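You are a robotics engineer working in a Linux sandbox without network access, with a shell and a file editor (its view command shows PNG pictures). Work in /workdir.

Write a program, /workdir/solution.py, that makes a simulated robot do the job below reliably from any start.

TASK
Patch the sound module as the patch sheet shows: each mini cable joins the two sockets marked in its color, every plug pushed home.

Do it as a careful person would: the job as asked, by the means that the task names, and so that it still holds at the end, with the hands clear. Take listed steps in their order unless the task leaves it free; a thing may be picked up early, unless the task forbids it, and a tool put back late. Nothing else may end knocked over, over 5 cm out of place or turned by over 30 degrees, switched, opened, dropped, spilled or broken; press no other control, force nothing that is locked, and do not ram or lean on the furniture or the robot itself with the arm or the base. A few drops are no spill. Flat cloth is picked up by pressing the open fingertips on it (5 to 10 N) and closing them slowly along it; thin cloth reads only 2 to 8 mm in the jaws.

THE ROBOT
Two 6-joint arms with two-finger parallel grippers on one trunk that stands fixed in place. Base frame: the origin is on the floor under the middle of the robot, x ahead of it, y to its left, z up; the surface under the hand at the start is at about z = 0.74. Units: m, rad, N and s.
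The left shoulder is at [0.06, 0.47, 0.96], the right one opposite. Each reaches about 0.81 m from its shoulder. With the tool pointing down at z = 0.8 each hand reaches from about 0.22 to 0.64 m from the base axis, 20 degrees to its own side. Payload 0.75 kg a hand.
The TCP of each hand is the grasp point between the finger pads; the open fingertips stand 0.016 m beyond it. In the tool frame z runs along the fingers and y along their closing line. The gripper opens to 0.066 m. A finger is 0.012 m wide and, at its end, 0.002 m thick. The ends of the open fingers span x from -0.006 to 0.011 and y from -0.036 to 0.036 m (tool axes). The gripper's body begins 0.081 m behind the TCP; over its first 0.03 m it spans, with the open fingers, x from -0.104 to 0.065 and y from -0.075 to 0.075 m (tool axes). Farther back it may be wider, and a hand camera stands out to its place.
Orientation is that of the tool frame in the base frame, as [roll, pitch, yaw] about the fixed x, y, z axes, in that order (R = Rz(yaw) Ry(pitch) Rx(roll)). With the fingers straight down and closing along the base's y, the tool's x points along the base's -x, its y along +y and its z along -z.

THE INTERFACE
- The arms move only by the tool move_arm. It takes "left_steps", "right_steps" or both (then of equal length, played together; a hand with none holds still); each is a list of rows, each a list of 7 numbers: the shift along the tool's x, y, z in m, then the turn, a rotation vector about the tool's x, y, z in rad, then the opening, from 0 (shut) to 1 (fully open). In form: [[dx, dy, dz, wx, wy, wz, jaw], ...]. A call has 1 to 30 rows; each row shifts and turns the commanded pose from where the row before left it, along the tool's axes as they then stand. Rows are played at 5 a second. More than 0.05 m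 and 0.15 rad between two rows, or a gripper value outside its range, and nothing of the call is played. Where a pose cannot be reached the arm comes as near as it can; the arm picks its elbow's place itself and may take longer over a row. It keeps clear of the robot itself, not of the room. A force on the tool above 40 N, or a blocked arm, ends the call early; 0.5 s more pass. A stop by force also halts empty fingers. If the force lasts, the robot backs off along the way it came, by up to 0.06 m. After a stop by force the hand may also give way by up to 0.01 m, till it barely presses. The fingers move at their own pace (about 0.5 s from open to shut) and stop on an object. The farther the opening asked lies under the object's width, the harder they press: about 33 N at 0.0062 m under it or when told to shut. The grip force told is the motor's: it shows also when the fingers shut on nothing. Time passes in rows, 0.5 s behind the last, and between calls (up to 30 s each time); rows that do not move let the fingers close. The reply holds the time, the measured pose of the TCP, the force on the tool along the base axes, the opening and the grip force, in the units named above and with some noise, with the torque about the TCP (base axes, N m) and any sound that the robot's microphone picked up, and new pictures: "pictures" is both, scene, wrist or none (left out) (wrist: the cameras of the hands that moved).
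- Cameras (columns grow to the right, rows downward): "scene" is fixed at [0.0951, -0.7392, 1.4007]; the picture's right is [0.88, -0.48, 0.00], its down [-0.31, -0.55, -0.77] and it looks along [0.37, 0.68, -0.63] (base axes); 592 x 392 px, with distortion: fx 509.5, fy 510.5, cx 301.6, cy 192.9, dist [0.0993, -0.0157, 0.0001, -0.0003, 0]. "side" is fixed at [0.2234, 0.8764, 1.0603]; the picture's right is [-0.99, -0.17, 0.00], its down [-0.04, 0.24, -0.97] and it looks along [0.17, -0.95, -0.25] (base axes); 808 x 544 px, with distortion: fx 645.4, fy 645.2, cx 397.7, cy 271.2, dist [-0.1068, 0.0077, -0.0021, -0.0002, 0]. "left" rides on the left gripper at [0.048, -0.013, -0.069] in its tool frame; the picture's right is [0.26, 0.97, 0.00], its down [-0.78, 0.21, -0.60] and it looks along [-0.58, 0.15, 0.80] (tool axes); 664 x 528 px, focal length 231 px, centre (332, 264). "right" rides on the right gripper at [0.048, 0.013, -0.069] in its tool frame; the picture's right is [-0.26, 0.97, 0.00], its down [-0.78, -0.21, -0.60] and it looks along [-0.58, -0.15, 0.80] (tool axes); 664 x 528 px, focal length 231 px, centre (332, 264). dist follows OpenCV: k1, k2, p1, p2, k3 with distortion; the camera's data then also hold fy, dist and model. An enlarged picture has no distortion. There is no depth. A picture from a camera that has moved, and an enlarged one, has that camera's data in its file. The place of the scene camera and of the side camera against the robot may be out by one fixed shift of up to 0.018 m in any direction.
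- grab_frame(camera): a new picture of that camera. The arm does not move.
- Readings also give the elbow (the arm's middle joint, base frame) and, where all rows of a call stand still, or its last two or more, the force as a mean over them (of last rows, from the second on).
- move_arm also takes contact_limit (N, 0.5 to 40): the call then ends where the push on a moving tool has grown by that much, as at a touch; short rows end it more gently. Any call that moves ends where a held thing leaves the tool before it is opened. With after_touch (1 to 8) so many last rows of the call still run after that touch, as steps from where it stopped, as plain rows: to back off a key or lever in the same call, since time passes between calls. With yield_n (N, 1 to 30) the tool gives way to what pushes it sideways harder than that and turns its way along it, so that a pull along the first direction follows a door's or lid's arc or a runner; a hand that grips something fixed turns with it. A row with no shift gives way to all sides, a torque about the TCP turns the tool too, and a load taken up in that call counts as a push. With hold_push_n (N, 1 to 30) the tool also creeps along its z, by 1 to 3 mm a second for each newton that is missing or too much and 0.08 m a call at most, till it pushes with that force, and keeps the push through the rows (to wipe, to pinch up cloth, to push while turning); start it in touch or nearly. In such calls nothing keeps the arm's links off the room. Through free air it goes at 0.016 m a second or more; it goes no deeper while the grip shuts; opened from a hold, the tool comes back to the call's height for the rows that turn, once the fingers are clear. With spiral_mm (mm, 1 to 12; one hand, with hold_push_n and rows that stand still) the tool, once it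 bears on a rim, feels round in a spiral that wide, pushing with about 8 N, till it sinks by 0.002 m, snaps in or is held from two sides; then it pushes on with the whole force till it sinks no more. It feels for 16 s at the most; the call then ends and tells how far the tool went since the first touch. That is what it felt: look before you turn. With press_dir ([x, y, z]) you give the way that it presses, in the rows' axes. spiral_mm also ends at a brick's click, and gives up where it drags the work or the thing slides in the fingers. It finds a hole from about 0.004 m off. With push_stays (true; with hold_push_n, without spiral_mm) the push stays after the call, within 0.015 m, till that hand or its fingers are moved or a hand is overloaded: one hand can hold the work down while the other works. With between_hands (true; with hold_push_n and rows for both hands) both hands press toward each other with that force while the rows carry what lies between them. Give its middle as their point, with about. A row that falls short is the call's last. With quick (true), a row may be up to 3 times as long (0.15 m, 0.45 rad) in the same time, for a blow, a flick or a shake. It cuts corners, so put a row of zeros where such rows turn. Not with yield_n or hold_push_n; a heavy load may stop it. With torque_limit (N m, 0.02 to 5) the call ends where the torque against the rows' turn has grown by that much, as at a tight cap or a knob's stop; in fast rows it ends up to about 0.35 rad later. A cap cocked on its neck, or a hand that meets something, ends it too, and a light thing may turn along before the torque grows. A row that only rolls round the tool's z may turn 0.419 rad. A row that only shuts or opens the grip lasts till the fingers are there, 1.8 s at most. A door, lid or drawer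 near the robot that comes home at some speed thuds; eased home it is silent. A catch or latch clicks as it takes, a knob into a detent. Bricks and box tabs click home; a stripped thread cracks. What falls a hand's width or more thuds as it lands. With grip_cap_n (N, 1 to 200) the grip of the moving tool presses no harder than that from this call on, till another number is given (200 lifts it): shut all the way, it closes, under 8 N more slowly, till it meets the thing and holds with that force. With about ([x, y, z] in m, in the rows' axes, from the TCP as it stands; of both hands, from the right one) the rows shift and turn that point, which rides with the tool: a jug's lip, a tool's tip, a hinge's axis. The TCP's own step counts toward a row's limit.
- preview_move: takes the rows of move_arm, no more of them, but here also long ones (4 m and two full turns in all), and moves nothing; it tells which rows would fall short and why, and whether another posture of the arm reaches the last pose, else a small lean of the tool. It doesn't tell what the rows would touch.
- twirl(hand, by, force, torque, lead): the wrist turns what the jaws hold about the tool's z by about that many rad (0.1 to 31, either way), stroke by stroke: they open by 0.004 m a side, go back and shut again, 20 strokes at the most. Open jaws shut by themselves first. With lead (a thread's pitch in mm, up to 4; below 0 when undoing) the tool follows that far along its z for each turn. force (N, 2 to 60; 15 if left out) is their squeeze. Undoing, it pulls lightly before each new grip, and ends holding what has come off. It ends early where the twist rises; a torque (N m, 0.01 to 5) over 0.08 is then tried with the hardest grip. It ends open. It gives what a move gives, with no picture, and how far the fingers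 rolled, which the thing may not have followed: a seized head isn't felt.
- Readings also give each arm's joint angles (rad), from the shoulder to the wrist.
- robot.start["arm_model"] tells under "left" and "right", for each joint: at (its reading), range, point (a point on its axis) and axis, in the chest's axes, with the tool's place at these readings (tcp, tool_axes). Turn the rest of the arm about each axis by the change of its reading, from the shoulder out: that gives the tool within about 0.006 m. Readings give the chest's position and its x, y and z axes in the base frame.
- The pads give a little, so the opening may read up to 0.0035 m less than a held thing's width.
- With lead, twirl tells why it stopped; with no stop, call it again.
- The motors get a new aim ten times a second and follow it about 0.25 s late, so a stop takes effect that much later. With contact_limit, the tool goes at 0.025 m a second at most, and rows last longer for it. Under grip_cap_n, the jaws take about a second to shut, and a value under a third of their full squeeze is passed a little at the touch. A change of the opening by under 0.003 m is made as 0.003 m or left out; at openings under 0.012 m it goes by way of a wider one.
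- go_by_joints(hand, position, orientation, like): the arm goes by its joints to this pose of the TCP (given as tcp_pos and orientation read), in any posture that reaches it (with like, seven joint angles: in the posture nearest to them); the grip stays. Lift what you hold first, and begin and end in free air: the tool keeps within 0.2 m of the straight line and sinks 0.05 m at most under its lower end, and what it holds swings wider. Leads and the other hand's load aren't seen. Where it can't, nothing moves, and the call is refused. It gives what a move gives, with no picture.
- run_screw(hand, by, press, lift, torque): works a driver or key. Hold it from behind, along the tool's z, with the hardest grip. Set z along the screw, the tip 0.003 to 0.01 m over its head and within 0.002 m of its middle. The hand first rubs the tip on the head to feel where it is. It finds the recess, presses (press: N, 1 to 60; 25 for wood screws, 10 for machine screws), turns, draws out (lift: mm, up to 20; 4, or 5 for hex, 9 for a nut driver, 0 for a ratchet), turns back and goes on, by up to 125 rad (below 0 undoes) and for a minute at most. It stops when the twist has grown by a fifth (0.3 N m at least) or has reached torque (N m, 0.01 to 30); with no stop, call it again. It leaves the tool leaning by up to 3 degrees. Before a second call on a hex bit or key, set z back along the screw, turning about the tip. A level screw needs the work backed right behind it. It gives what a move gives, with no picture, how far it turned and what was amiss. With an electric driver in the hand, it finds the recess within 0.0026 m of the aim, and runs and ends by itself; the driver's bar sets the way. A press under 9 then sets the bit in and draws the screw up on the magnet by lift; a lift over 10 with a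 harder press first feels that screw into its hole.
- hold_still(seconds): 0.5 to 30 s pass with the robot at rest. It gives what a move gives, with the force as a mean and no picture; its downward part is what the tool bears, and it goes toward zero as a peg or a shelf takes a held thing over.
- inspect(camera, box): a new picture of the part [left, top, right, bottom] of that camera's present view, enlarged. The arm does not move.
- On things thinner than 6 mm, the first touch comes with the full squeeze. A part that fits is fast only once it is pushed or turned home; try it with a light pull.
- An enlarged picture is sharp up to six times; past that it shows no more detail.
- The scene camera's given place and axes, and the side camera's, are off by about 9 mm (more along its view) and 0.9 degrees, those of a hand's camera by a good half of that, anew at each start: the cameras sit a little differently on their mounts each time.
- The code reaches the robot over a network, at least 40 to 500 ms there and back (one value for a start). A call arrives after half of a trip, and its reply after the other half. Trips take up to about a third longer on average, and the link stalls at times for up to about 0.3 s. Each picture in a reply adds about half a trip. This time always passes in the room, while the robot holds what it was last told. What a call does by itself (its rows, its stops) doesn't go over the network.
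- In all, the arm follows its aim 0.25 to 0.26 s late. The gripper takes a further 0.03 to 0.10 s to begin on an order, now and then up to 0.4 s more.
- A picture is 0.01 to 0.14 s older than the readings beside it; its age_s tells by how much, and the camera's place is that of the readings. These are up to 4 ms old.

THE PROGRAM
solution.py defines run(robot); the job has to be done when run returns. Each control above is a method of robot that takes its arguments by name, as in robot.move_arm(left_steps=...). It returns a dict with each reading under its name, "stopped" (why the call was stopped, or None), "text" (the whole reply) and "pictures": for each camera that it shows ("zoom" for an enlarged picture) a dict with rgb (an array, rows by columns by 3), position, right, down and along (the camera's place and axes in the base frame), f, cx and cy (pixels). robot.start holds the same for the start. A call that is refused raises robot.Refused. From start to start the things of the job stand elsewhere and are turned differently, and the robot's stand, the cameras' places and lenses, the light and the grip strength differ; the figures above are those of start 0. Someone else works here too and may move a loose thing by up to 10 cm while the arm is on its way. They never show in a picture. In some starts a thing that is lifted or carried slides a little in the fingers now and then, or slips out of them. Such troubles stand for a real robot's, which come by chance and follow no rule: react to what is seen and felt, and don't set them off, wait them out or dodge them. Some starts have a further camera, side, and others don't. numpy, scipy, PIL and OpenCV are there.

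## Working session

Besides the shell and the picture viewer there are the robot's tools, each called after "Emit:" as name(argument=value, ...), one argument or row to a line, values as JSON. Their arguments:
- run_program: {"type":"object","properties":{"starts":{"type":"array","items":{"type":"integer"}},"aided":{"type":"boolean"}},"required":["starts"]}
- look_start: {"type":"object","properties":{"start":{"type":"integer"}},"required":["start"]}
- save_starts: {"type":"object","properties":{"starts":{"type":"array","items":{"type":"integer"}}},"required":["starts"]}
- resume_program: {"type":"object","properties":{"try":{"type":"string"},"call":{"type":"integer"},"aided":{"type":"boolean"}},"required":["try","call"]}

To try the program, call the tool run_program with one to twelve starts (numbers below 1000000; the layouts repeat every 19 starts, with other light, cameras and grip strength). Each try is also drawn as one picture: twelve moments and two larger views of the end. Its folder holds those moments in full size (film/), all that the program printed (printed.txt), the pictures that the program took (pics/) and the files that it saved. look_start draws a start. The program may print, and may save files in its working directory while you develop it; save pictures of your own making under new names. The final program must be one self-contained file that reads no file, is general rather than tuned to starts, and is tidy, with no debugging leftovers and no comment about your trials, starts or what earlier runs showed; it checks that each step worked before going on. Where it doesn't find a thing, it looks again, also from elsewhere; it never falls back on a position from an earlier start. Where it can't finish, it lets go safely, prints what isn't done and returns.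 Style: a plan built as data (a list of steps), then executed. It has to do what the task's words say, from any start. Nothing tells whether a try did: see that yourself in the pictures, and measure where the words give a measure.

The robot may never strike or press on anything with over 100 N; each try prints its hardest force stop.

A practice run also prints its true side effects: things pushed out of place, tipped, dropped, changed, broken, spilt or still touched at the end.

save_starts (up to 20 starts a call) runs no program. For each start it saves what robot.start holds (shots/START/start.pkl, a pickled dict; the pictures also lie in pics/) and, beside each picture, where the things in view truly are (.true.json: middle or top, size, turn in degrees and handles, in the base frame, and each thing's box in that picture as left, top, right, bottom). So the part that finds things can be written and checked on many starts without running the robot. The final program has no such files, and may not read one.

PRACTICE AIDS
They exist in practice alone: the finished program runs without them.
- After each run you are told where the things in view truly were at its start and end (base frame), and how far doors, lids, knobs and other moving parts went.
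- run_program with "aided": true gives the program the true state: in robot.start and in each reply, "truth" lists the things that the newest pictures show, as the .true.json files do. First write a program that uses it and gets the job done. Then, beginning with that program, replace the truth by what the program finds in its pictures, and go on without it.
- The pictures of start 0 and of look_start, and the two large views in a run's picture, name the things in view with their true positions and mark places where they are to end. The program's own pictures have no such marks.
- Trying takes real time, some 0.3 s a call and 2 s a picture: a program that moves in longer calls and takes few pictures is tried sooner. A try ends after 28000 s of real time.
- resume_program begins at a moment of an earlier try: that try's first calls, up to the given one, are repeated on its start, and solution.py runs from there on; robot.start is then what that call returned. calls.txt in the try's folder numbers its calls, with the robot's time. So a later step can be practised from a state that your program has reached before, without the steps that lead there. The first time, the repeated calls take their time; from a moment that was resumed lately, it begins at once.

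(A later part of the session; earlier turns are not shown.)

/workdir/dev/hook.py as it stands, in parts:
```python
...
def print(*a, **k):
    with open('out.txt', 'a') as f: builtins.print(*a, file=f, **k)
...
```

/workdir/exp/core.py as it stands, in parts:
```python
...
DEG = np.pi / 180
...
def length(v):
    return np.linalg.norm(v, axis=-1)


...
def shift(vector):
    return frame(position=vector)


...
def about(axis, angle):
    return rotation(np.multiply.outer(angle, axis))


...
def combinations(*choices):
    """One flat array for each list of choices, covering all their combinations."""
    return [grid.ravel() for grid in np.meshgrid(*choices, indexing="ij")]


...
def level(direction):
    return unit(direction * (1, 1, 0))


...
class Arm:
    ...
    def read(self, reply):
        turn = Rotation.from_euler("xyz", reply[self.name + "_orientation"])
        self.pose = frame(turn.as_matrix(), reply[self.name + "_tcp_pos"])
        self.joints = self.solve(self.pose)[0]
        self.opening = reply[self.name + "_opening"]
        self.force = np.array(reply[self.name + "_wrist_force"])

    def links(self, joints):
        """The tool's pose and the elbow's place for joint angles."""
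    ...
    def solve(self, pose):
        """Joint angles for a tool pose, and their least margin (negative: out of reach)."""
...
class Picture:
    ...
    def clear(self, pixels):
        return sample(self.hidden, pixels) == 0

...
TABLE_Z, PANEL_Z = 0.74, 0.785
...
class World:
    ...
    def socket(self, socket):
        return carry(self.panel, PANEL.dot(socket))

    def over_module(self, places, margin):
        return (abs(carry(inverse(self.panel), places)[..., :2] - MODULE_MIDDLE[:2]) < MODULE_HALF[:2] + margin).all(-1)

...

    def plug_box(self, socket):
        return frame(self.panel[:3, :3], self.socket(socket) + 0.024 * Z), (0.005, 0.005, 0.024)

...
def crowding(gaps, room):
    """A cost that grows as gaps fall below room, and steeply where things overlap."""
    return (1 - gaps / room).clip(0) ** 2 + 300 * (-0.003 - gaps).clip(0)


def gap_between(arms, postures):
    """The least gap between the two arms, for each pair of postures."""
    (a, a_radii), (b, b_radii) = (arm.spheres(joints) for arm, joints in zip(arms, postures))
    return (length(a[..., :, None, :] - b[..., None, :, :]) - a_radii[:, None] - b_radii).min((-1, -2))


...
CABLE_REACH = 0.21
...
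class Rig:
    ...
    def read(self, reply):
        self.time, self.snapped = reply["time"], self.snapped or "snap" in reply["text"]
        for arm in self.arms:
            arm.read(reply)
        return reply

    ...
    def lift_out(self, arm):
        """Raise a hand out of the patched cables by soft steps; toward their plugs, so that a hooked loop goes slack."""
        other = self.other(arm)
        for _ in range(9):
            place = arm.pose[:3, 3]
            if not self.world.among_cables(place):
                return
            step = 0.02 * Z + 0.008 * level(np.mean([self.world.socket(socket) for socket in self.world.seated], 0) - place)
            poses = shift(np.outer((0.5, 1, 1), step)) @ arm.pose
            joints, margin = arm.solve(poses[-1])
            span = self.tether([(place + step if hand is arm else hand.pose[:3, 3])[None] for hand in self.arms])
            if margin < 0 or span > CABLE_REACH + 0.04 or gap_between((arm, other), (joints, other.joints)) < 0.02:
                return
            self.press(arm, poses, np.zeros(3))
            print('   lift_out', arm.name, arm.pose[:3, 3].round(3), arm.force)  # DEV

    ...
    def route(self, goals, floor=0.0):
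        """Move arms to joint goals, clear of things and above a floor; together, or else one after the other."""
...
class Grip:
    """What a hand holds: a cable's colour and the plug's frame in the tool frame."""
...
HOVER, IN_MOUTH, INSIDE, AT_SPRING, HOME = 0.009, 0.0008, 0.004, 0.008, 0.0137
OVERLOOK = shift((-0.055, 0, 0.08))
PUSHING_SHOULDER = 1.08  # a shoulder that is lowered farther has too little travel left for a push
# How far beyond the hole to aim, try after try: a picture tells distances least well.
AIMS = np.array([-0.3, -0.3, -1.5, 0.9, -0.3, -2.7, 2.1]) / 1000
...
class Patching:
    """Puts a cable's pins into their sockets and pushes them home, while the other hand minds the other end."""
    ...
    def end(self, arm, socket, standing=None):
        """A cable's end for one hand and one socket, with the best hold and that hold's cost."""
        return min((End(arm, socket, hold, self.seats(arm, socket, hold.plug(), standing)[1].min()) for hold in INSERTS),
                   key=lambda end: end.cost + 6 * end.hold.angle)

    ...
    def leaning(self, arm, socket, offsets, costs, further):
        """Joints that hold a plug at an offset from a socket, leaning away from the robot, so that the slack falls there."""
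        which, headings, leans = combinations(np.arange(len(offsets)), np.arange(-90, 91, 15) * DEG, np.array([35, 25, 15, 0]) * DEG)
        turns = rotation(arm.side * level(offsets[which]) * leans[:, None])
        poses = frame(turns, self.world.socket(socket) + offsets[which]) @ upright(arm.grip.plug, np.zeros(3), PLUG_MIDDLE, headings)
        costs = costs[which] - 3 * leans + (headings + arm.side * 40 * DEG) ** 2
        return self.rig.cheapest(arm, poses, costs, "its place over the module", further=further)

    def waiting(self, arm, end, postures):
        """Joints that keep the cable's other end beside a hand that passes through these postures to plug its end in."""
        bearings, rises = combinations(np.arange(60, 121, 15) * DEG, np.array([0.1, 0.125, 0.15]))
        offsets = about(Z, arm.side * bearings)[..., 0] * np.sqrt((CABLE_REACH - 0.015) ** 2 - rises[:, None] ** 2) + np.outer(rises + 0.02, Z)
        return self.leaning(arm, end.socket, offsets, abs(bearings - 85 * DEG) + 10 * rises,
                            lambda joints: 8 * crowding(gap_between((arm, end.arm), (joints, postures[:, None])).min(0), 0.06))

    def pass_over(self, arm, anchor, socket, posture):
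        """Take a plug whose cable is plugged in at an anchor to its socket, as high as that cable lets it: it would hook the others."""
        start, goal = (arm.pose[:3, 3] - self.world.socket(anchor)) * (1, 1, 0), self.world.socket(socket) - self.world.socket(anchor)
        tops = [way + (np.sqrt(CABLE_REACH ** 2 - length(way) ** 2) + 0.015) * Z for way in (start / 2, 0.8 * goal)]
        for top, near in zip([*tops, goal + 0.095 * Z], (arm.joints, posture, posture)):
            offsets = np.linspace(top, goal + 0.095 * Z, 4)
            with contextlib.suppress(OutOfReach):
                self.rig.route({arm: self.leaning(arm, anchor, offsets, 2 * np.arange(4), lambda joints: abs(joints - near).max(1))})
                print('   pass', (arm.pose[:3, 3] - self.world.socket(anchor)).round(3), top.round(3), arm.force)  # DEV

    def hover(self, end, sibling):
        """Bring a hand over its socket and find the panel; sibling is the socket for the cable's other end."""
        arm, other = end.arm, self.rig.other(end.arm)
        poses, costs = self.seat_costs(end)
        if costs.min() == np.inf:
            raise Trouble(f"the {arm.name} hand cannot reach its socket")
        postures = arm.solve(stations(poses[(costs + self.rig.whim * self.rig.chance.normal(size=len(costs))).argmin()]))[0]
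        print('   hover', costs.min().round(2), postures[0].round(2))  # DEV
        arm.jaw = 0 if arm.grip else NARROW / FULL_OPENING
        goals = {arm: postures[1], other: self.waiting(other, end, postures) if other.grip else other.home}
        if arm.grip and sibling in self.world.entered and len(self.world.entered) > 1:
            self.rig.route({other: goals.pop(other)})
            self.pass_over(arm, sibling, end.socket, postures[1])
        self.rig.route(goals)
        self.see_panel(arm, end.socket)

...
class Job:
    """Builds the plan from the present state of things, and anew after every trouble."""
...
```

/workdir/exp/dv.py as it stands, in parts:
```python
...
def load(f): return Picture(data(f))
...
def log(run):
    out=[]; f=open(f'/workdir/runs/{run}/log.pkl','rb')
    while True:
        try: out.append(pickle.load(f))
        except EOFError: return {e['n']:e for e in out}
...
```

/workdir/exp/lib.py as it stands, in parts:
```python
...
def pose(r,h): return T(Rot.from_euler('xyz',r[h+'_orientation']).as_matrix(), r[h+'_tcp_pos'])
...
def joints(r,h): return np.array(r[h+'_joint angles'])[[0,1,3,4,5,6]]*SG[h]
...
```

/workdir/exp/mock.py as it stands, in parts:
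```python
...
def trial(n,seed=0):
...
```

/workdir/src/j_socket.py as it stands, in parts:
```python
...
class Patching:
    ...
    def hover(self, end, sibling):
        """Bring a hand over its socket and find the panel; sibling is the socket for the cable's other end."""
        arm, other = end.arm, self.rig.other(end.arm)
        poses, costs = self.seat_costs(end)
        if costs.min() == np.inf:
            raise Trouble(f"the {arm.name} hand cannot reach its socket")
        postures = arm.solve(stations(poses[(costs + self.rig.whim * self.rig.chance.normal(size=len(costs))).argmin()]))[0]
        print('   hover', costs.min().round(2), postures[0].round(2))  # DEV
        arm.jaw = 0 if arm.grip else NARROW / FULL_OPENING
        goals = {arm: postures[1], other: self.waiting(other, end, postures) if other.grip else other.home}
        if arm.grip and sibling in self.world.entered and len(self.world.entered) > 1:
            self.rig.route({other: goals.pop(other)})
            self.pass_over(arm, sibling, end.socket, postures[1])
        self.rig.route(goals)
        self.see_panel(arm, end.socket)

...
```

```bash
cd /workdir/exp; cat > wt3.py <<'E'
import sys; sys.argv=['x']
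import mock, core
from core import *
old=Patching.waiting
def waiting(self,arm,end,postures):
    q=old(self,arm,end,postures)
    if self.world.seated and self.world.over_module(arm.links(q)[0][:3,3],0.02):
        s=[]
        for rise,R in ((0.1,.195),(0.135,.2),(0.15,.205),(0.165,.205)):
            bearings=np.arange(60,121,15)*DEG
            offsets=about(Z,arm.side*bearings)[...,0]*np.sqrt(R**2-rise**2)+(rise+0.02)*Z
            gap=lambda j: gap_between((arm,end.arm),(j,postures[:,None])).min(0)
            try:
                j=self.leaning(arm,end.socket,offsets,abs(bearings-85*DEG),lambda j: 8*crowding(gap(j),0.06))
                T=arm.links(j)[0]; p=T@arm.grip.plug; off=p[:3,3]-self.world.socket(end.socket)
                s.append(f"gap {gap(j[None])[0]*1000:.0f} hd {np.degrees(np.arctan2(T[1,2],T[0,2])):.0f} tip {off[0]*1000:.0f},{off[1]*1000:.0f},{off[2]*1000:.0f}")
            except Trouble: s.append('none')
        print('  ',arm.grip.colour[0],end.arm.name[0],end.socket,' | '.join(s))
    return q
Patching.waiting=waiting
for n in map(int,input().split()): mock.trial(n)
E
(echo "1 8 18" | python3 wt3.py > /tmp/a.txt &  echo "5 12 9" | python3 wt3.py > /tmp/b.txt; wait); cat /tmp/a.txt /tmp/b.txt | grep -v "{'" | cut -c1-200
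```

```text
1 seated 12 t 756 cpu 22 {} gypbro
8 seated 12 t 720 cpu 22 {} gybrpo
18 seated 12 t 751 cpu 22 {} gyrpbo
5 seated 12 t 755 cpu 21 {} gyrpbo
12 seated 12 t 740 cpu 21 {} gybrpo
9 seated 12 t 760 cpu 23 {} gbyrpo
```

```bash
cd /workdir/exp; sed -i 's/^old=Patching.waiting/from builtins import print\nold=Patching.waiting/' wt3.py; (echo "1 8 18" | python3 wt3.py > /tmp/a.txt &  echo "5 12 9" | python3 wt3.py > /tmp/b.txt; wait); cat /tmp/a.txt /tmp/b.txt | grep -v "{'" | cut -c1-200
```

```text
   y l (1, 0) gap 162 hd 75 tip -15,-167,98 | gap 151 hd 75 tip -15,-148,133 | gap 150 hd 75 tip -15,-140,148 | gap 143 hd 75 tip -15,-122,163
   p l (0, 1) gap 162 hd 78 tip -15,-167,98 | gap 154 hd 78 tip -15,-148,133 | gap 153 hd 78 tip -15,-140,148 | gap 143 hd 78 tip -15,-122,163
   b r (2, 5) gap 163 hd -81 tip -15,167,98 | gap 153 hd -81 tip -15,148,133 | gap 140 hd -79 tip -51,131,148 | gap 135 hd -79 tip -46,114,163
   r r (2, 4) gap 162 hd -79 tip -15,167,98 | gap 152 hd -79 tip -15,148,133 | gap 152 hd -79 tip -15,140,148 | gap 145 hd -79 tip -15,122,163
   o l (0, 2) gap 147 hd 72 tip -15,-167,98 | gap 141 hd 72 tip -15,-148,133 | gap 134 hd 72 tip -15,-140,148 | gap 118 hd 72 tip -15,-122,163
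1 seated 12 t 756 cpu 21 {} gypbro
   y l (1, 0) gap 153 hd 84 tip -15,-167,98 | gap 141 hd 84 tip -15,-148,133 | gap 134 hd 84 tip -15,-140,148 | gap 119 hd 84 tip -15,-122,163
   r r (2, 4) gap 152 hd -81 tip -15,167,98 | gap 140 hd -81 tip -15,148,133 | gap 132 hd -81 tip -15,140,148 | gap 117 hd -81 tip -15,122,163
   p l (0, 1) gap 163 hd 82 tip -15,-167,98 | gap 154 hd 82 tip -15,-148,133 | gap 154 hd 82 tip -15,-140,148 | gap 139 hd 82 tip -15,-122,163
   o r (1, 5) gap 164 hd -85 tip -15,167,98 | gap 156 hd -85 tip -15,148,133 | gap 155 hd -85 tip -15,140,148 | gap 139 hd -82 tip -46,114,163
8 seated 12 t 720 cpu 22 {} gybrpo
   y l (1, 0) gap 164 hd 83 tip -15,-167,98 | gap 154 hd 83 tip -15,-148,133 | gap 153 hd 83 tip -15,-140,148 | gap 146 hd 83 tip -15,-122,163
   r r (2, 4) gap 164 hd -85 tip -15,167,98 | gap 155 hd -85 tip -15,148,133 | gap 143 hd -82 tip -51,131,148 | gap 138 hd -82 tip -46,114,163
   p l (0, 1) gap 149 hd 82 tip -15,-167,98 | gap 141 hd 82 tip -15,-148,133 | gap 135 hd 82 tip -15,-140,148 | gap 121 hd 82 tip -15,-122,163
   b r (2, 5) gap 164 hd -81 tip -15,167,98 | gap 141 hd -79 tip -53,139,133 | gap 142 hd -79 tip -51,131,148 | gap 137 hd -79 tip -46,114,163
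   o r (1, 5) gap 163 hd -79 tip -15,167,98 | gap 154 hd -79 tip -15,148,133 | gap 153 hd -79 tip -15,140,148 | gap 146 hd -79 tip -15,122,163
18 seated 12 t 751 cpu 22 {} gyrpbo
   y l (1, 0) gap 147 hd 80 tip -58,-158,98 | gap 138 hd 80 tip -53,-139,133 | gap 139 hd 91 tip -51,-131,148 | gap 122 hd 76 tip -74,-98,163
   r r (2, 4) gap 160 hd -79 tip -15,167,98 | gap 145 hd -79 tip -15,148,133 | gap 138 hd -79 tip -15,140,148 | gap 123 hd -79 tip -15,122,163
   p l (0, 1) gap 129 hd 84 tip -15,-167,98 | gap 126 hd 84 tip -15,-148,133 | gap 124 hd 84 tip -15,-140,148 | gap 89 hd 81 tip -46,-114,163
   b r (2, 5) gap 165 hd -80 tip -15,167,98 | gap 156 hd -80 tip -15,148,133 | gap 156 hd -80 tip -15,140,148 | gap 149 hd -80 tip -15,122,163
   o r (1, 5) gap 163 hd -78 tip -15,167,98 | gap 153 hd -78 tip -15,148,133 | gap 152 hd -78 tip -15,140,148 | gap 145 hd -78 tip -15,122,163
5 seated 12 t 755 cpu 21 {} gyrpbo
   y l (1, 0) gap 164 hd 81 tip -15,-167,98 | gap 155 hd 81 tip -15,-148,133 | gap 154 hd 81 tip -15,-140,148 | gap 147 hd 81 tip -15,-122,163
   r r (2, 4) gap 122 hd -79 tip -58,158,98 | gap 121 hd -79 tip -53,139,133 | gap 117 hd -79 tip -51,131,148 | gap 81 hd -75 tip -74,98,163
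   p r (1, 4) gap 162 hd -72 tip -15,167,98 | gap 148 hd -72 tip -15,148,133 | gap 140 hd -72 tip -15,140,148 | gap 124 hd -72 tip -15,122,163
   o r (1, 5) gap 147 hd -79 tip -58,158,98 | gap 139 hd -79 tip -53,139,133 | gap 139 hd -79 tip -51,131,148 | gap 122 hd -75 tip -74,98,163
12 seated 12 t 740 cpu 21 {} gybrpo
   y l (1, 0) gap 161 hd 82 tip -15,-167,98 | gap 151 hd 82 tip -15,-148,133 | gap 150 hd 82 tip -15,-140,148 | gap 144 hd 82 tip -15,-122,163
   r r (2, 4) gap 161 hd -82 tip -15,167,98 | gap 150 hd -82 tip -15,148,133 | gap 143 hd -82 tip -15,140,148 | gap 128 hd -82 tip -15,122,163
   p l (0, 1) gap 161 hd 84 tip -15,-167,98 | gap 151 hd 84 tip -15,-148,133 | gap 151 hd 84 tip -15,-140,148 | gap 144 hd 84 tip -15,-122,163
   o l (0, 2) gap 150 hd 54 tip -15,-167,98 | gap 133 hd 54 tip -15,-148,133 | gap 128 hd 54 tip -15,-140,148 | gap 123 hd 72 tip -15,-122,163
9 seated 12 t 760 cpu 23 {} gbyrpo
```

```bash
cd /workdir/exp; cat > po.py <<'E'
from dv import *
from builtins import print
import pickle
def state(run,n):
    L=log(run); e=L[n]; st=pickle.load(open(f'/workdir/runs/{run}/start.pkl','rb'))
    class R: start=st; Refused=KeyError
    job=Job(R); vars(job.world).update(e['world'])
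    for a,v in zip(job.arms,e['arms']):
        vars(a).update(v)
        if a.grip: g=Grip(None,None); vars(g).update(a.grip); a.grip=g
    return job
if __name__=='__main__':
  for run,n in (('039_start5005',150),('039_start5017',247)):
    job=state(run,n); P=job.patching; arm=job.arms[0]; W=job.world; anchor=(2,5); socket=(0,4)
    print(run,'now',arm.joints.round(2))
    start, goal = (arm.pose[:3, 3] - W.socket(anchor)) * (1, 1, 0), W.socket(socket) - W.socket(anchor)
    tops = [way + (np.sqrt(CABLE_REACH ** 2 - length(way) ** 2) + 0.015) * Z for way in (start / 2, 0.8 * goal)]
    for top in tops:
        for off in np.linspace(top, goal + 0.095 * Z, 4):
            try:
                q=P.leaning(arm,anchor,off[None],np.zeros(1),lambda j:abs(j-arm.joints).max(1)); T=arm.links(q)[0]
                print(off.round(3),q.round(2),'margin',arm.solve(T)[1].round(2),'hd',np.degrees(np.arctan2(T[1,2],T[0,2])).round(),'dip',np.degrees(np.arcsin(-T[2,2])).round(),'plug',(T@arm.grip.plug)[:3,2].round(2))
            except Trouble: print(off.round(3),'none')
E
python3 po.py; grep -n "def upright" -A12 ../src/*.py | head -30
```

```text
039_start5005 now [-0.77  0.99  0.59 -0.59  1.21  0.03]
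[0.007 0.083 0.208] none
[-0.026  0.071  0.17 ] [-1.05  0.93  0.58  0.    0.83 -0.15] margin 0.08 hd -60.0 dip 44.0 plug [ 0.  0. -1.]
[-0.06   0.059  0.133] [-0.97  0.85  1.04 -1.12  0.48  0.49] margin 0.23 hd -83.0 dip 28.0 plug [-0.4  -0.41 -0.82]
[-0.093  0.046  0.095] [-1.22  0.9   0.93  0.55  0.55 -1.71] margin 0.27 hd -49.0 dip 41.0 plug [-0.26 -0.51 -0.82]
[-0.074  0.037  0.208] [-1.15  0.79  0.83  0.23  0.55 -1.18] margin 0.3 hd -58.0 dip 33.0 plug [-0.26 -0.51 -0.82]
[-0.08  0.04  0.17] [-1.16  0.79  0.96  0.31  0.42 -1.27] margin 0.17 hd -58.0 dip 33.0 plug [-0.26 -0.51 -0.82]
[-0.087  0.043  0.133] [-1.    0.86  1.15 -1.81  0.52  1.44] margin 0.27 hd -87.0 dip 15.0 plug [-0.26 -0.51 -0.82]
[-0.093  0.046  0.095] [-1.22  0.9   0.93  0.55  0.55 -1.71] margin 0.27 hd -49.0 dip 41.0 plug [-0.26 -0.51 -0.82]
039_start5017 now [-0.84  0.85  0.85 -0.38  0.98 -0.21]
[-0.     0.082  0.208] [-0.99  0.88  0.6  -0.07  0.78 -0.01] margin 0.11 hd -60.0 dip 39.0 plug [ 0.  0. -1.]
[-0.032  0.067  0.171] [-0.91  0.92  0.7  -0.75  0.77  0.1 ] margin 0.2 hd -86.0 dip 33.0 plug [-0.52 -0.25 -0.82]
[-0.065  0.052  0.133] [-1.11  0.82  1.    0.22  0.39 -1.14] margin 0.14 hd -58.0 dip 36.0 plug [-0.36 -0.45 -0.82]
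[-0.097  0.037  0.095] [-1.26  0.93  0.94  0.9   0.56 -2.  ] margin 0.24 hd -42.0 dip 34.0 plug [-0.21 -0.54 -0.82]
[-0.077  0.03   0.208] [-1.19  0.78  0.91  0.63  0.43 -1.5 ] margin 0.18 hd -52.0 dip 27.0 plug [-0.21 -0.54 -0.82]
[-0.084  0.032  0.17 ] [-1.24  0.9   0.74  0.66  0.71 -1.7 ] margin 0.24 hd -42.0 dip 34.0 plug [-0.21 -0.54 -0.82]
[-0.09   0.035  0.133] [-1.25  0.9   0.86  0.78  0.62 -1.84] margin 0.27 hd -42.0 dip 34.0 plug [-0.21 -0.54 -0.82]
[-0.097  0.037  0.095] [-1.26  0.93  0.94  0.9   0.56 -2.  ] margin 0.24 hd -42.0 dip 34.0 plug [-0.21 -0.54 -0.82]
../src/i_hold.py:95:def upright(held, point, back, headings):
../src/i_hold.py-96-    """Tool poses, toward the headings, that have a held plug pin down through point, so far back from its tip."""
../src/i_hold.py-97-    axes = aligning(held[:3, 2], -Z)
../src/i_hold.py-98-    axes = about(Z, headings - np.arctan2(axes[1, 2], axes[0, 2])) @ axes
../src/i_hold.py-99-    return frame(axes, point - axes @ on_axis(held, back))
../src/i_hold.py-100-
../src/i_hold.py-101-
../src/i_hold.py-102-def leant(pose, angle):
../src/i_hold.py-103-    """A pose for swivelling with the hand leant farther, about its fingertips; or less far, about its housing."""
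../src/i_hold.py-104-    centre = PIVOT if angle > 0 else HOUSING
../src/i_hold.py-105-    return pose @ frame(about(Y, angle), centre) @ shift(-centre)
../src/i_hold.py-106-
../src/i_hold.py-107-
```

```bash
cd /workdir; python3 - <<'E'
def sub(path, old, new):
    s=open(path).read(); assert s.count(old)==1, (path, old); open(path,'w').write(s.replace(old,new))
s=open('src/j_socket.py').read()
a=s.index('    def waiting(self'); b=s.index('    def hover(self')
s=s[:a]+'''    def waiting(self, arm, end, postures):
        """Joints that keep the cable's other end beside a hand that passes through these postures to plug its end in.

        Near the loop of a patched cable that is high up, or the loop would slip in between the fingertips.
        """
        bearings, spots = combinations(np.arange(60, 121, 15) * DEG, np.arange(len(WAITING)))
        offsets = about(Z, arm.side * bearings)[..., 0] * WAITING[spots, :1] + WAITING[spots, 1:] * Z
        rising = -1.5 if self.world.near_loop(self.world.socket(end.socket) + arm.side * WAITING[0, 0] * Y) else 0.25
        return self.leaning(arm, end.socket, offsets, abs(bearings - 85 * DEG) + rising * spots,
                            lambda joints: 8 * crowding(gap_between((arm, end.arm), (joints, postures[:, None])).min(0), 0.06))

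    def pass_over(self, arm, anchor, socket, posture):
        """Take a plug toward its socket over the other cables, as high as its own lets it, which is plugged in at an anchor."""
        way = self.world.socket(socket) - self.world.socket(anchor)
        descent = np.linspace(0.8 * way + (np.sqrt(CABLE_REACH ** 2 - length(0.8 * way) ** 2) + 0.015) * Z, way + 0.095 * Z, 4)
        for offsets in (descent, descent[-1:]):
            with contextlib.suppress(OutOfReach):
                goal = self.leaning(arm, anchor, offsets, 2 * np.arange(len(offsets)), lambda joints: abs(joints - posture).max(1))
                self.rig.route({arm: goal})
                print('   pass', (arm.pose[:3, 3] - self.world.socket(anchor)).round(3), offsets[0].round(3), arm.force)  # DEV

'''+s[b:]
open('src/j_socket.py','w').write(s)
sub('src/j_socket.py','''OVERLOOK = shift((-0.055, 0, 0.08))
''','''OVERLOOK = shift((-0.055, 0, 0.08))
WAITING = np.array([(0.167, 0.12), (0.15, 0.145), (0.135, 0.17)])  # how far beside and above a socket the other plug may wait
''')
sub('src/f_world.py','''    def plug_box(self''','''    def near_loop(self, place):
        """Whether a place is, seen from above, near the line between the plugs of a patched cable."""
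        return any(length(np.linspace(*map(self.socket, sockets))[:, :2] - place[:2]).min() < 0.055
                   for sockets in self.wiring.values() if self.seated.issuperset(sockets))

    def plug_box(self''')
sub('src/g_rig.py','''        for _ in range(9):
            place = arm.pose[:3, 3]''','''        for _ in range(14):
            place = arm.pose[:3, 3]''')
sub('src/g_rig.py','step = 0.02 * Z + 0.008 * level(','step = 0.02 * Z + 0.011 * level(')
E
python3 build.py; cd exp; cat > wt4.py <<'E'
import sys; sys.argv=['x']
import mock, core
from core import *
from builtins import print
old=Patching.waiting; oldp=Patching.pass_over; out=[]
def waiting(self,arm,end,postures):
    q=old(self,arm,end,postures); T=arm.links(q)[0]; p=T@arm.grip.plug; off=p[:3,3]-self.world.socket(end.socket)
    out.append(f"\n   {arm.grip.colour[0]} {end.arm.name[0]}{end.socket[0]}{end.socket[1]} near {self.world.near_loop(self.world.socket(end.socket)+arm.side*.167*Y):d} tip {off[0]*1000:.0f},{off[1]*1000:.0f},{off[2]*1000:.0f} lean {np.degrees(np.arccos(-p[2,2])):.0f}")
    return q
def pass_over(self,arm,anchor,socket,posture):
    play=self.rig.play
    def my(tracks,*a,**k):
        P=(arm.links(tracks[arm])[0]@arm.grip.plug)[:,:3,3]-self.world.socket(anchor)
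        out.append(' | z '+' '.join(f'{z*1000:.0f}' for z in P[[0,5,11,17,23],2])+f' span {length(arm.links(tracks[arm])[0][:,:3,3]-self.world.socket(anchor)-.02*Z).max()*1000:.0f} dq {abs(tracks[arm][-1]-arm.joints).max():.1f}')
        return play(tracks,*a,**k)
    self.rig.play=my
    try: oldp(self,arm,anchor,socket,posture)
    finally: self.rig.play=play
Patching.waiting=waiting; Patching.pass_over=pass_over
for n in map(int,input().split()): out.clear(); mock.trial(n); print(''.join(out[1:])[1:])
E
(echo "1 8 18 7" | python3 wt4.py > /tmp/a.txt &  echo "5 12 9 11" | python3 wt4.py > /tmp/b.txt; wait); cat /tmp/a.txt /tmp/b.txt | grep -v "{'t\|{'m\|{'p" | cut -c1-200
```

```text
1 seated 12 t 745 cpu 21 {} gypbro
   y l10 near 0 tip -15,-167,98 lean 35 | z 101 111 124 142 168 span 213 dq 1.4 | z 164 144 120 96 73 span 210 dq 0.3
   p l01 near 0 tip -15,-167,98 lean 35 | z 100 108 119 137 165 span 214 dq 1.4 | z 161 141 118 95 73 span 212 dq 0.4
   b r25 near 0 tip -15,167,98 lean 35 | z 98 101 119 150 186 span 213 dq 1.4 | z 180 155 126 99 73 span 208 dq 0.5
   r r24 near 0 tip -15,167,98 lean 35 | z 97 99 114 143 186 span 215 dq 1.8 | z 181 158 130 102 73 span 211 dq 0.5
   o l02 near 0 tip -15,-167,98 lean 35 | z 101 117 135 151 165 span 218 dq 0.6 | z 161 142 119 96 73 span 216 dq 0.3
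8 seated 12 t 711 cpu 17 {} gybrpo
   y l10 near 0 tip -15,-167,98 lean 35 | z 100 112 128 146 168 span 214 dq 1.1 | z 164 144 120 96 73 span 211 dq 0.3
   b l04 near 0 tip -15,-167,98 lean 35 | z 102 120 141 163 186 span 217 dq 0.8 | z 181 158 129 101 73 span 213 dq 0.3
   r r24 near 1 tip -15,135,148 lean 35 | z 146 142 148 163 186 span 215 dq 1.4 | z 181 158 130 102 73 span 211 dq 0.5
   p l01 near 1 tip -15,-135,148 lean 35 | z 149 152 156 160 165 span 217 dq 0.5 | z 161 141 118 96 73 span 214 dq 0.3
   o r15 near 1 tip -15,135,148 lean 35 | z 148 149 152 157 165 span 216 dq 0.8 | z 161 141 117 95 73 span 213 dq 0.3
18 seated 12 t 740 cpu 20 {} gyrpbo
   y l10 near 0 tip -15,-167,98 lean 35 | z 101 113 129 148 168 span 215 dq 0.9 | z 164 144 120 96 73 span 212 dq 0.4
   r r24 near 1 tip -50,126,148 lean 35 | z 147 146 152 165 186 span 216 dq 1.2 | z 181 156 128 100 73 span 211 dq 0.4
   p l01 near 0 tip -15,-167,98 lean 35 | z 100 111 124 142 165 span 215 dq 1.0 | z 161 141 118 95 73 span 212 dq 0.3
   b r25 near 1 tip -50,126,148 lean 35 | z 148 147 152 165 186 span 214 dq 1.2 | z 181 158 129 101 73 span 210 dq 0.4
   o r15 near 1 tip -15,135,148 lean 35 | z 149 152 155 160 165 span 216 dq 0.4 | z 160 140 117 95 73 span 213 dq 0.3
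7 seated 12 t 720 cpu 21 {} gyrpbo
   y l10 near 0 tip -58,-157,98 lean 35 | z 99 105 119 138 164 span 216 dq 0.7 | z 159 139 115 92 69 span 213 dq 0.3
   r r24 near 1 tip -15,135,148 lean 35 | z 148 148 154 167 186 span 214 dq 1.4 | z 180 155 126 98 71 span 210 dq 0.5
   p r14 near 1 tip -15,135,148 lean 35 | z 147 144 144 151 165 span 219 dq 1.4 | z 160 141 117 95 73 span 216 dq 0.3
   b r25 near 1 tip -15,135,148 lean 35 | z 147 145 151 165 186 span 214 dq 1.5 | z 181 157 129 101 73 span 210 dq 0.3
   o r15 near 1 tip -15,135,148 lean 35 | z 148 149 152 158 165 span 215 dq 0.8 | z 161 141 117 95 73 span 212 dq 0.3
5 seated 12 t 747 cpu 19 {} gyrpbo
   y l10 near 0 tip -58,-157,98 lean 35 | z 99 105 118 138 164 span 217 dq 0.7 | z 159 139 115 92 69 span 214 dq 0.3
   r r24 near 1 tip -15,135,148 lean 35 | z 146 143 147 163 186 span 215 dq 1.7 | z 180 155 126 98 71 span 211 dq 0.6
   p l01 near 0 tip -15,-167,98 lean 35 | z 97 98 109 130 160 span 214 dq 1.0 | z 156 137 114 91 69 span 211 dq 0.3
   b r25 near 1 tip -15,135,148 lean 35 | z 147 144 149 163 186 span 217 dq 1.6 | z 181 157 129 101 73 span 212 dq 0.4
   o r15 near 1 tip -15,135,148 lean 35 | z 148 147 149 154 165 span 213 dq 1.2 | z 160 141 117 95 73 span 210 dq 0.3
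12 seated 12 t 728 cpu 23 {} gybrpo
   y l10 near 0 tip -15,-167,98 lean 35 | z 101 113 129 147 168 span 214 dq 0.9 | z 164 143 119 96 73 span 211 dq 0.3
   b l04 near 0 tip -15,-167,98 lean 35 | z 101 117 138 160 186 span 219 dq 0.7 | z 181 158 129 101 73 span 215 dq 0.3
   r r24 near 1 tip -50,126,148 lean 35 | z 148 151 158 170 186 span 215 dq 0.6 | z 181 156 127 99 73 span 211 dq 0.5
   p r14 near 1 tip -15,135,148 lean 35 | z 149 151 155 159 165 span 219 dq 0.5 | z 160 140 117 94 73 span 216 dq 0.3
   o r15 near 1 tip -50,126,148 lean 35 | z 149 149 151 155 161 span 215 dq 0.4 | z 157 137 115 94 73 span 212 dq 0.2
9 seated 12 t 749 cpu 23 {} gbyrpo
   b l04 near 0 tip 28,-165,98 lean 35 | z 101 117 138 161 186 span 219 dq 1.1 | z 181 157 129 101 73 span 215 dq 0.3
   y l10 near 1 tip -15,-135,148 lean 35 | z 148 149 153 159 168 span 215 dq 0.8 | z 165 145 121 97 73 span 212 dq 0.4
   r r24 near 1 tip -15,135,148 lean 35 | z 141 132 141 160 186 span 215 dq 1.7 | z 180 155 127 100 73 span 210 dq 0.4
   p l01 near 1 tip -15,-135,148 lean 35 | z 148 150 153 158 165 span 215 dq 0.7 | z 161 142 119 96 73 span 213 dq 0.3
   o l02 near 0 tip -15,-167,98 lean 35 | z 98 101 112 133 165 span 221 dq 1.6 | z 161 142 119 96 73 span 218 dq 0.4
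11 seated 12 t 696 cpu 19 {} gyrpbo
   y l10 near 0 tip -15,-167,98 lean 35 | z 101 112 127 145 168 span 214 dq 1.1 | z 164 144 120 96 73 span 211 dq 0.3
   r r24 near 1 tip -15,135,148 lean 35 | z 146 140 145 162 186 span 215 dq 1.7 | z 181 156 128 100 73 span 210 dq 0.5
   p l01 near 0 tip -15,-167,98 lean 35 | z 100 111 124 141 165 span 215 dq 1.0 | z 161 141 118 95 73 span 213 dq 0.3
   b r25 near 1 tip -15,135,148 lean 35 | z 146 141 146 162 186 span 215 dq 1.6 | z 181 157 128 100 73 span 211 dq 0.4
   o l02 near 0 tip -15,-167,98 lean 35 | z 100 114 131 148 165 span 218 dq 0.6 | z 161 141 118 96 73 span 215 dq 0.3
```

```bash
cd /workdir; python3 - <<'E'
def sub(path, old, new):
    s=open(path).read(); assert s.count(old)==1, (path, old); open(path,'w').write(s.replace(old,new))
s=open('src/j_socket.py').read()
a=s.index('    def pass_over(self'); b=s.index('    def hover(self')
s=s[:a]+'''    def pass_over(self, arm, anchor, socket, posture):
        """Take a plug over the other cables to above its socket, as high as its own cable lets it, which is in at an anchor."""
        way = self.world.socket(socket) - self.world.socket(anchor)
        drops = np.array([0, 0.02, 0.04])
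        offsets = way + np.outer(np.sqrt(max(CABLE_REACH ** 2 - length(way) ** 2, 0.01)) + 0.015 - drops, Z)
        with contextlib.suppress(OutOfReach):
            self.rig.route({arm: self.leaning(arm, anchor, offsets, 80 * drops, lambda joints: abs(joints - posture).max(1))})
            print('   pass', (arm.pose[:3, 3] - self.world.socket(anchor)).round(3), offsets[0].round(3), arm.force)  # DEV

'''+s[b:]
open('src/j_socket.py','w').write(s)
sub('src/j_socket.py','''sibling in self.world.entered and len(self.world.entered) > 1:''','''sibling in self.world.entered and arm.pose[2, 3] > PANEL_Z + WAITING[:2, 1].mean():''')
sub('src/f_world.py','''near the line between the plugs of a patched cable."""
        return any(length(np.linspace(*map(self.socket, sockets))[:, :2] - place[:2]).min() < 0.055''','''near a patched cable's loop, which leans away from the robot."""
        return any(length((np.linspace(*map(self.socket, sockets)) + 0.025 * X - place)[:, :2]).min() < 0.065''')
E
python3 build.py; cd exp; (echo "1 8 18 7 0 2 3 4 6" | python3 wt4.py > /tmp/a.txt &  echo "5 12 9 11 10 13 14 15 16 17" | python3 wt4.py > /tmp/b.txt; wait); cat /tmp/a.txt /tmp/b.txt | grep -v "{'t\|{'m\|{'p\|y l10 near 0 tip -15,-167,98 lean 35$" | cut -c1-120
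```

```text
1 seated 12 t 725 cpu 20 {} gypbro
   p l01 near 0 tip -15,-167,98 lean 35
   b r25 near 1 tip -50,126,148 lean 35 | z 146 138 139 151 175 span 214 dq 1.5
   r r24 near 1 tip -15,135,148 lean 35 | z 145 134 136 151 175 span 215 dq 1.8
   o l02 near 0 tip -15,-167,98 lean 35
8 seated 12 t 695 cpu 19 {} gybrpo
   b l04 near 0 tip -15,-167,98 lean 35
   r r24 near 1 tip -15,135,148 lean 35 | z 146 139 142 155 175 span 215 dq 1.5
   p l01 near 1 tip -15,-135,148 lean 35 | z 147 145 143 141 139 span 216 dq 0.6
   o r15 near 1 tip -15,135,148 lean 35 | z 146 140 136 135 139 span 215 dq 1.1
18 seated 12 t 724 cpu 18 {} gyrpbo
   r r24 near 1 tip -50,126,148 lean 35 | z 147 143 146 157 175 span 216 dq 1.3
   p l01 near 0 tip -15,-167,98 lean 35
   b r25 near 1 tip -50,126,148 lean 35 | z 147 143 146 157 175 span 214 dq 1.3
   o r15 near 1 tip -15,135,148 lean 35 | z 147 143 140 139 139 span 215 dq 0.7
7 seated 12 t 708 cpu 20 {} gyrpbo
   y l10 near 0 tip -58,-157,98 lean 35
   r r24 near 1 tip -15,135,148 lean 35 | z 147 145 149 159 175 span 214 dq 1.4
   p r14 near 1 tip -15,135,148 lean 35 | z 146 137 132 132 139 span 218 dq 1.4
   b r25 near 1 tip -15,135,148 lean 35 | z 146 143 146 157 175 span 215 dq 1.5
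   o r15 near 1 tip -15,135,148 lean 35 | z 148 144 141 139 139 span 214 dq 0.8
0 seated 12 t 729 cpu 18 {} gyrpbo
   r r24 near 1 tip -15,135,148 lean 35 | z 145 136 140 155 175 span 216 dq 1.7
   p l01 near 0 tip -15,-167,98 lean 35
   b r25 near 1 tip -15,135,148 lean 35 | z 146 139 143 157 175 span 215 dq 1.5
   o r15 near 1 tip -15,135,148 lean 35 | z 147 142 139 138 139 span 215 dq 0.9
2 seated 12 t 698 cpu 19 {} gyrpbo
   r r24 near 1 tip -15,135,148 lean 35 | z 146 140 142 154 175 span 214 dq 1.9
   p l01 near 0 tip 28,-165,98 lean 35
   b r25 near 1 tip -15,135,148 lean 35 | z 145 138 141 155 175 span 216 dq 1.7
   o r15 near 1 tip -15,135,148 lean 35 | z 147 142 139 138 139 span 216 dq 0.9
3 seated 12 t 703 cpu 21 {} gyrpbo
   r r24 near 1 tip -15,135,148 lean 35 | z 147 144 148 158 175 span 214 dq 1.5
   p l01 near 0 tip -15,-167,98 lean 35
   b r25 near 1 tip -50,126,148 lean 35 | z 147 143 146 158 175 span 213 dq 1.2
   o r15 near 1 tip -15,135,148 lean 35 | z 147 144 141 139 139 span 214 dq 0.7
4 seated 12 t 708 cpu 19 {} gyrpbo
   r r24 near 1 tip -15,135,148 lean 35 | z 144 134 138 154 175 span 214 dq 2.0
   p l01 near 0 tip -15,-167,98 lean 35
   b r25 near 1 tip -15,135,148 lean 35 | z 146 139 142 156 175 span 216 dq 1.6
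   o r15 near 1 tip -15,135,148 lean 35 | z 147 143 140 138 139 span 216 dq 0.9
6 seated 12 t 713 cpu 14 {} gyrpbo
   r r24 near 1 tip -15,135,148 lean 35 | z 147 143 146 158 175 span 216 dq 1.3
   p l01 near 0 tip -15,-167,98 lean 35
   b r25 near 1 tip -50,126,148 lean 35 | z 146 142 145 157 175 span 214 dq 1.3
   o r15 near 1 tip -15,135,148 lean 35 | z 148 144 141 139 139 span 214 dq 0.7
5 seated 12 t 735 cpu 22 {} gyrpbo
| z 100 109 126 154 197 span 219 dq 1.8
   y l10 near 0 tip -58,-157,98 lean 35
   r r24 near 1 tip -15,135,148 lean 35 | z 146 139 142 155 175 span 215 dq 1.7
   p l01 near 0 tip -15,-167,98 lean 35
   b r25 near 1 tip -15,135,148 lean 35 | z 146 141 144 156 175 span 217 dq 1.6
   o r15 near 1 tip -15,135,148 lean 35 | z 147 140 136 135 139 span 213 dq 1.2
12 seated 12 t 716 cpu 19 {} gybrpo
   b l04 near 0 tip -15,-167,98 lean 35 | z 101 115 133 153 175 span 219 dq 0.7
   r r24 near 1 tip -50,126,148 lean 35 | z 147 146 150 160 175 span 215 dq 1.0
   p r14 near 1 tip -15,135,148 lean 35 | z 147 142 138 137 139 span 218 dq 0.8
   o r15 near 1 tip -50,126,148 lean 35 | z 148 146 143 141 139 span 214 dq 0.1
9 seated 12 t 740 cpu 21 {} gbyrpo
   b l04 near 0 tip 28,-165,98 lean 35 | z 100 115 133 153 175 span 219 dq 1.2
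   y l10 near 1 tip -15,-135,148 lean 35 | z 147 143 141 142 146 span 215 dq 0.9
   r r24 near 1 tip -15,135,148 lean 35 | z 140 130 138 154 175 span 215 dq 1.8
   p l01 near 1 tip -15,-135,148 lean 35 | z 147 142 139 138 139 span 215 dq 0.8
   o l02 near 0 tip -15,-167,98 lean 35 | z 97 93 97 112 139 span 221 dq 1.7
11 seated 12 t 674 cpu 20 {} gyrpbo
   r r24 near 1 tip -15,135,148 lean 35 | z 145 136 139 154 175 span 215 dq 1.8
   p l01 near 0 tip -15,-167,98 lean 35
   b r25 near 1 tip -15,135,148 lean 35 | z 145 137 139 154 175 span 215 dq 1.7
   o l02 near 0 tip -15,-167,98 lean 35
10 seated 12 t 722 cpu 21 {} gyrpbo
   r r24 near 1 tip -15,135,148 lean 35 | z 145 137 139 153 175 span 216 dq 2.0
   p l01 near 0 tip -15,-167,98 lean 35
   b r25 near 1 tip -15,135,148 lean 35 | z 146 140 143 155 175 span 213 dq 1.8
   o r15 near 1 tip -15,135,148 lean 35 | z 147 141 136 136 139 span 213 dq 1.3
13 seated 12 t 713 cpu 20 {} gyrpbo
   r r24 near 1 tip -15,135,148 lean 35 | z 146 141 143 155 175 span 214 dq 1.8
   p l01 near 0 tip -15,-167,98 lean 35
   b r25 near 1 tip -15,135,148 lean 35 | z 147 143 146 158 175 span 214 dq 1.3
   o r15 near 1 tip -15,135,148 lean 35 | z 147 143 139 138 139 span 215 dq 0.9
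14 seated 12 t 726 cpu 17 {} gyrpbo
   r r24 near 1 tip -50,126,148 lean 35 | z 146 139 141 154 175 span 214 dq 1.5
   p l01 near 0 tip -15,-167,98 lean 35
   b r25 near 1 tip -50,126,148 lean 35 | z 147 142 145 157 175 span 215 dq 1.2
   o r15 near 1 tip -50,126,148 lean 35 | z 147 143 139 138 139 span 214 dq 0.8
15 seated 12 t 717 cpu 16 {} gyrpbo
   y r13 near 0 tip -15,167,98 lean 35
   r r24 near 1 tip -15,135,148 lean 35 | z 146 139 141 153 175 span 215 dq 2.0
   p l01 near 0 tip -15,-167,98 lean 35
   b r25 near 1 tip -15,135,148 lean 35 | z 144 134 137 153 175 span 215 dq 2.0
   o r15 near 1 tip -15,135,148 lean 35 | z 147 143 140 138 139 span 216 dq 0.9
16 seated 12 t 716 cpu 15 {} gyrpbo
   r r24 near 1 tip -15,135,148 lean 35 | z 147 141 144 155 175 span 217 dq 1.7
   p l01 near 0 tip -15,-167,98 lean 35
   b r25 near 1 tip -15,135,148 lean 35 | z 147 142 146 158 175 span 214 dq 1.3
   o r15 near 1 tip -15,135,148 lean 35 | z 147 143 140 139 139 span 215 dq 0.8
17 seated 12 t 739 cpu 16 {} gyrpbo
   r r24 near 1 tip -15,135,148 lean 35 | z 144 133 134 150 175 span 214 dq 2.2
   p l01 near 0 tip 28,-165,98 lean 35
   b r25 near 1 tip -15,135,148 lean 35 | z 145 136 137 152 175 span 215 dq 2.0
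   o r15 near 1 tip -15,135,148 lean 35 | z 146 140 136 136 139 span 215 dq 1.3
```

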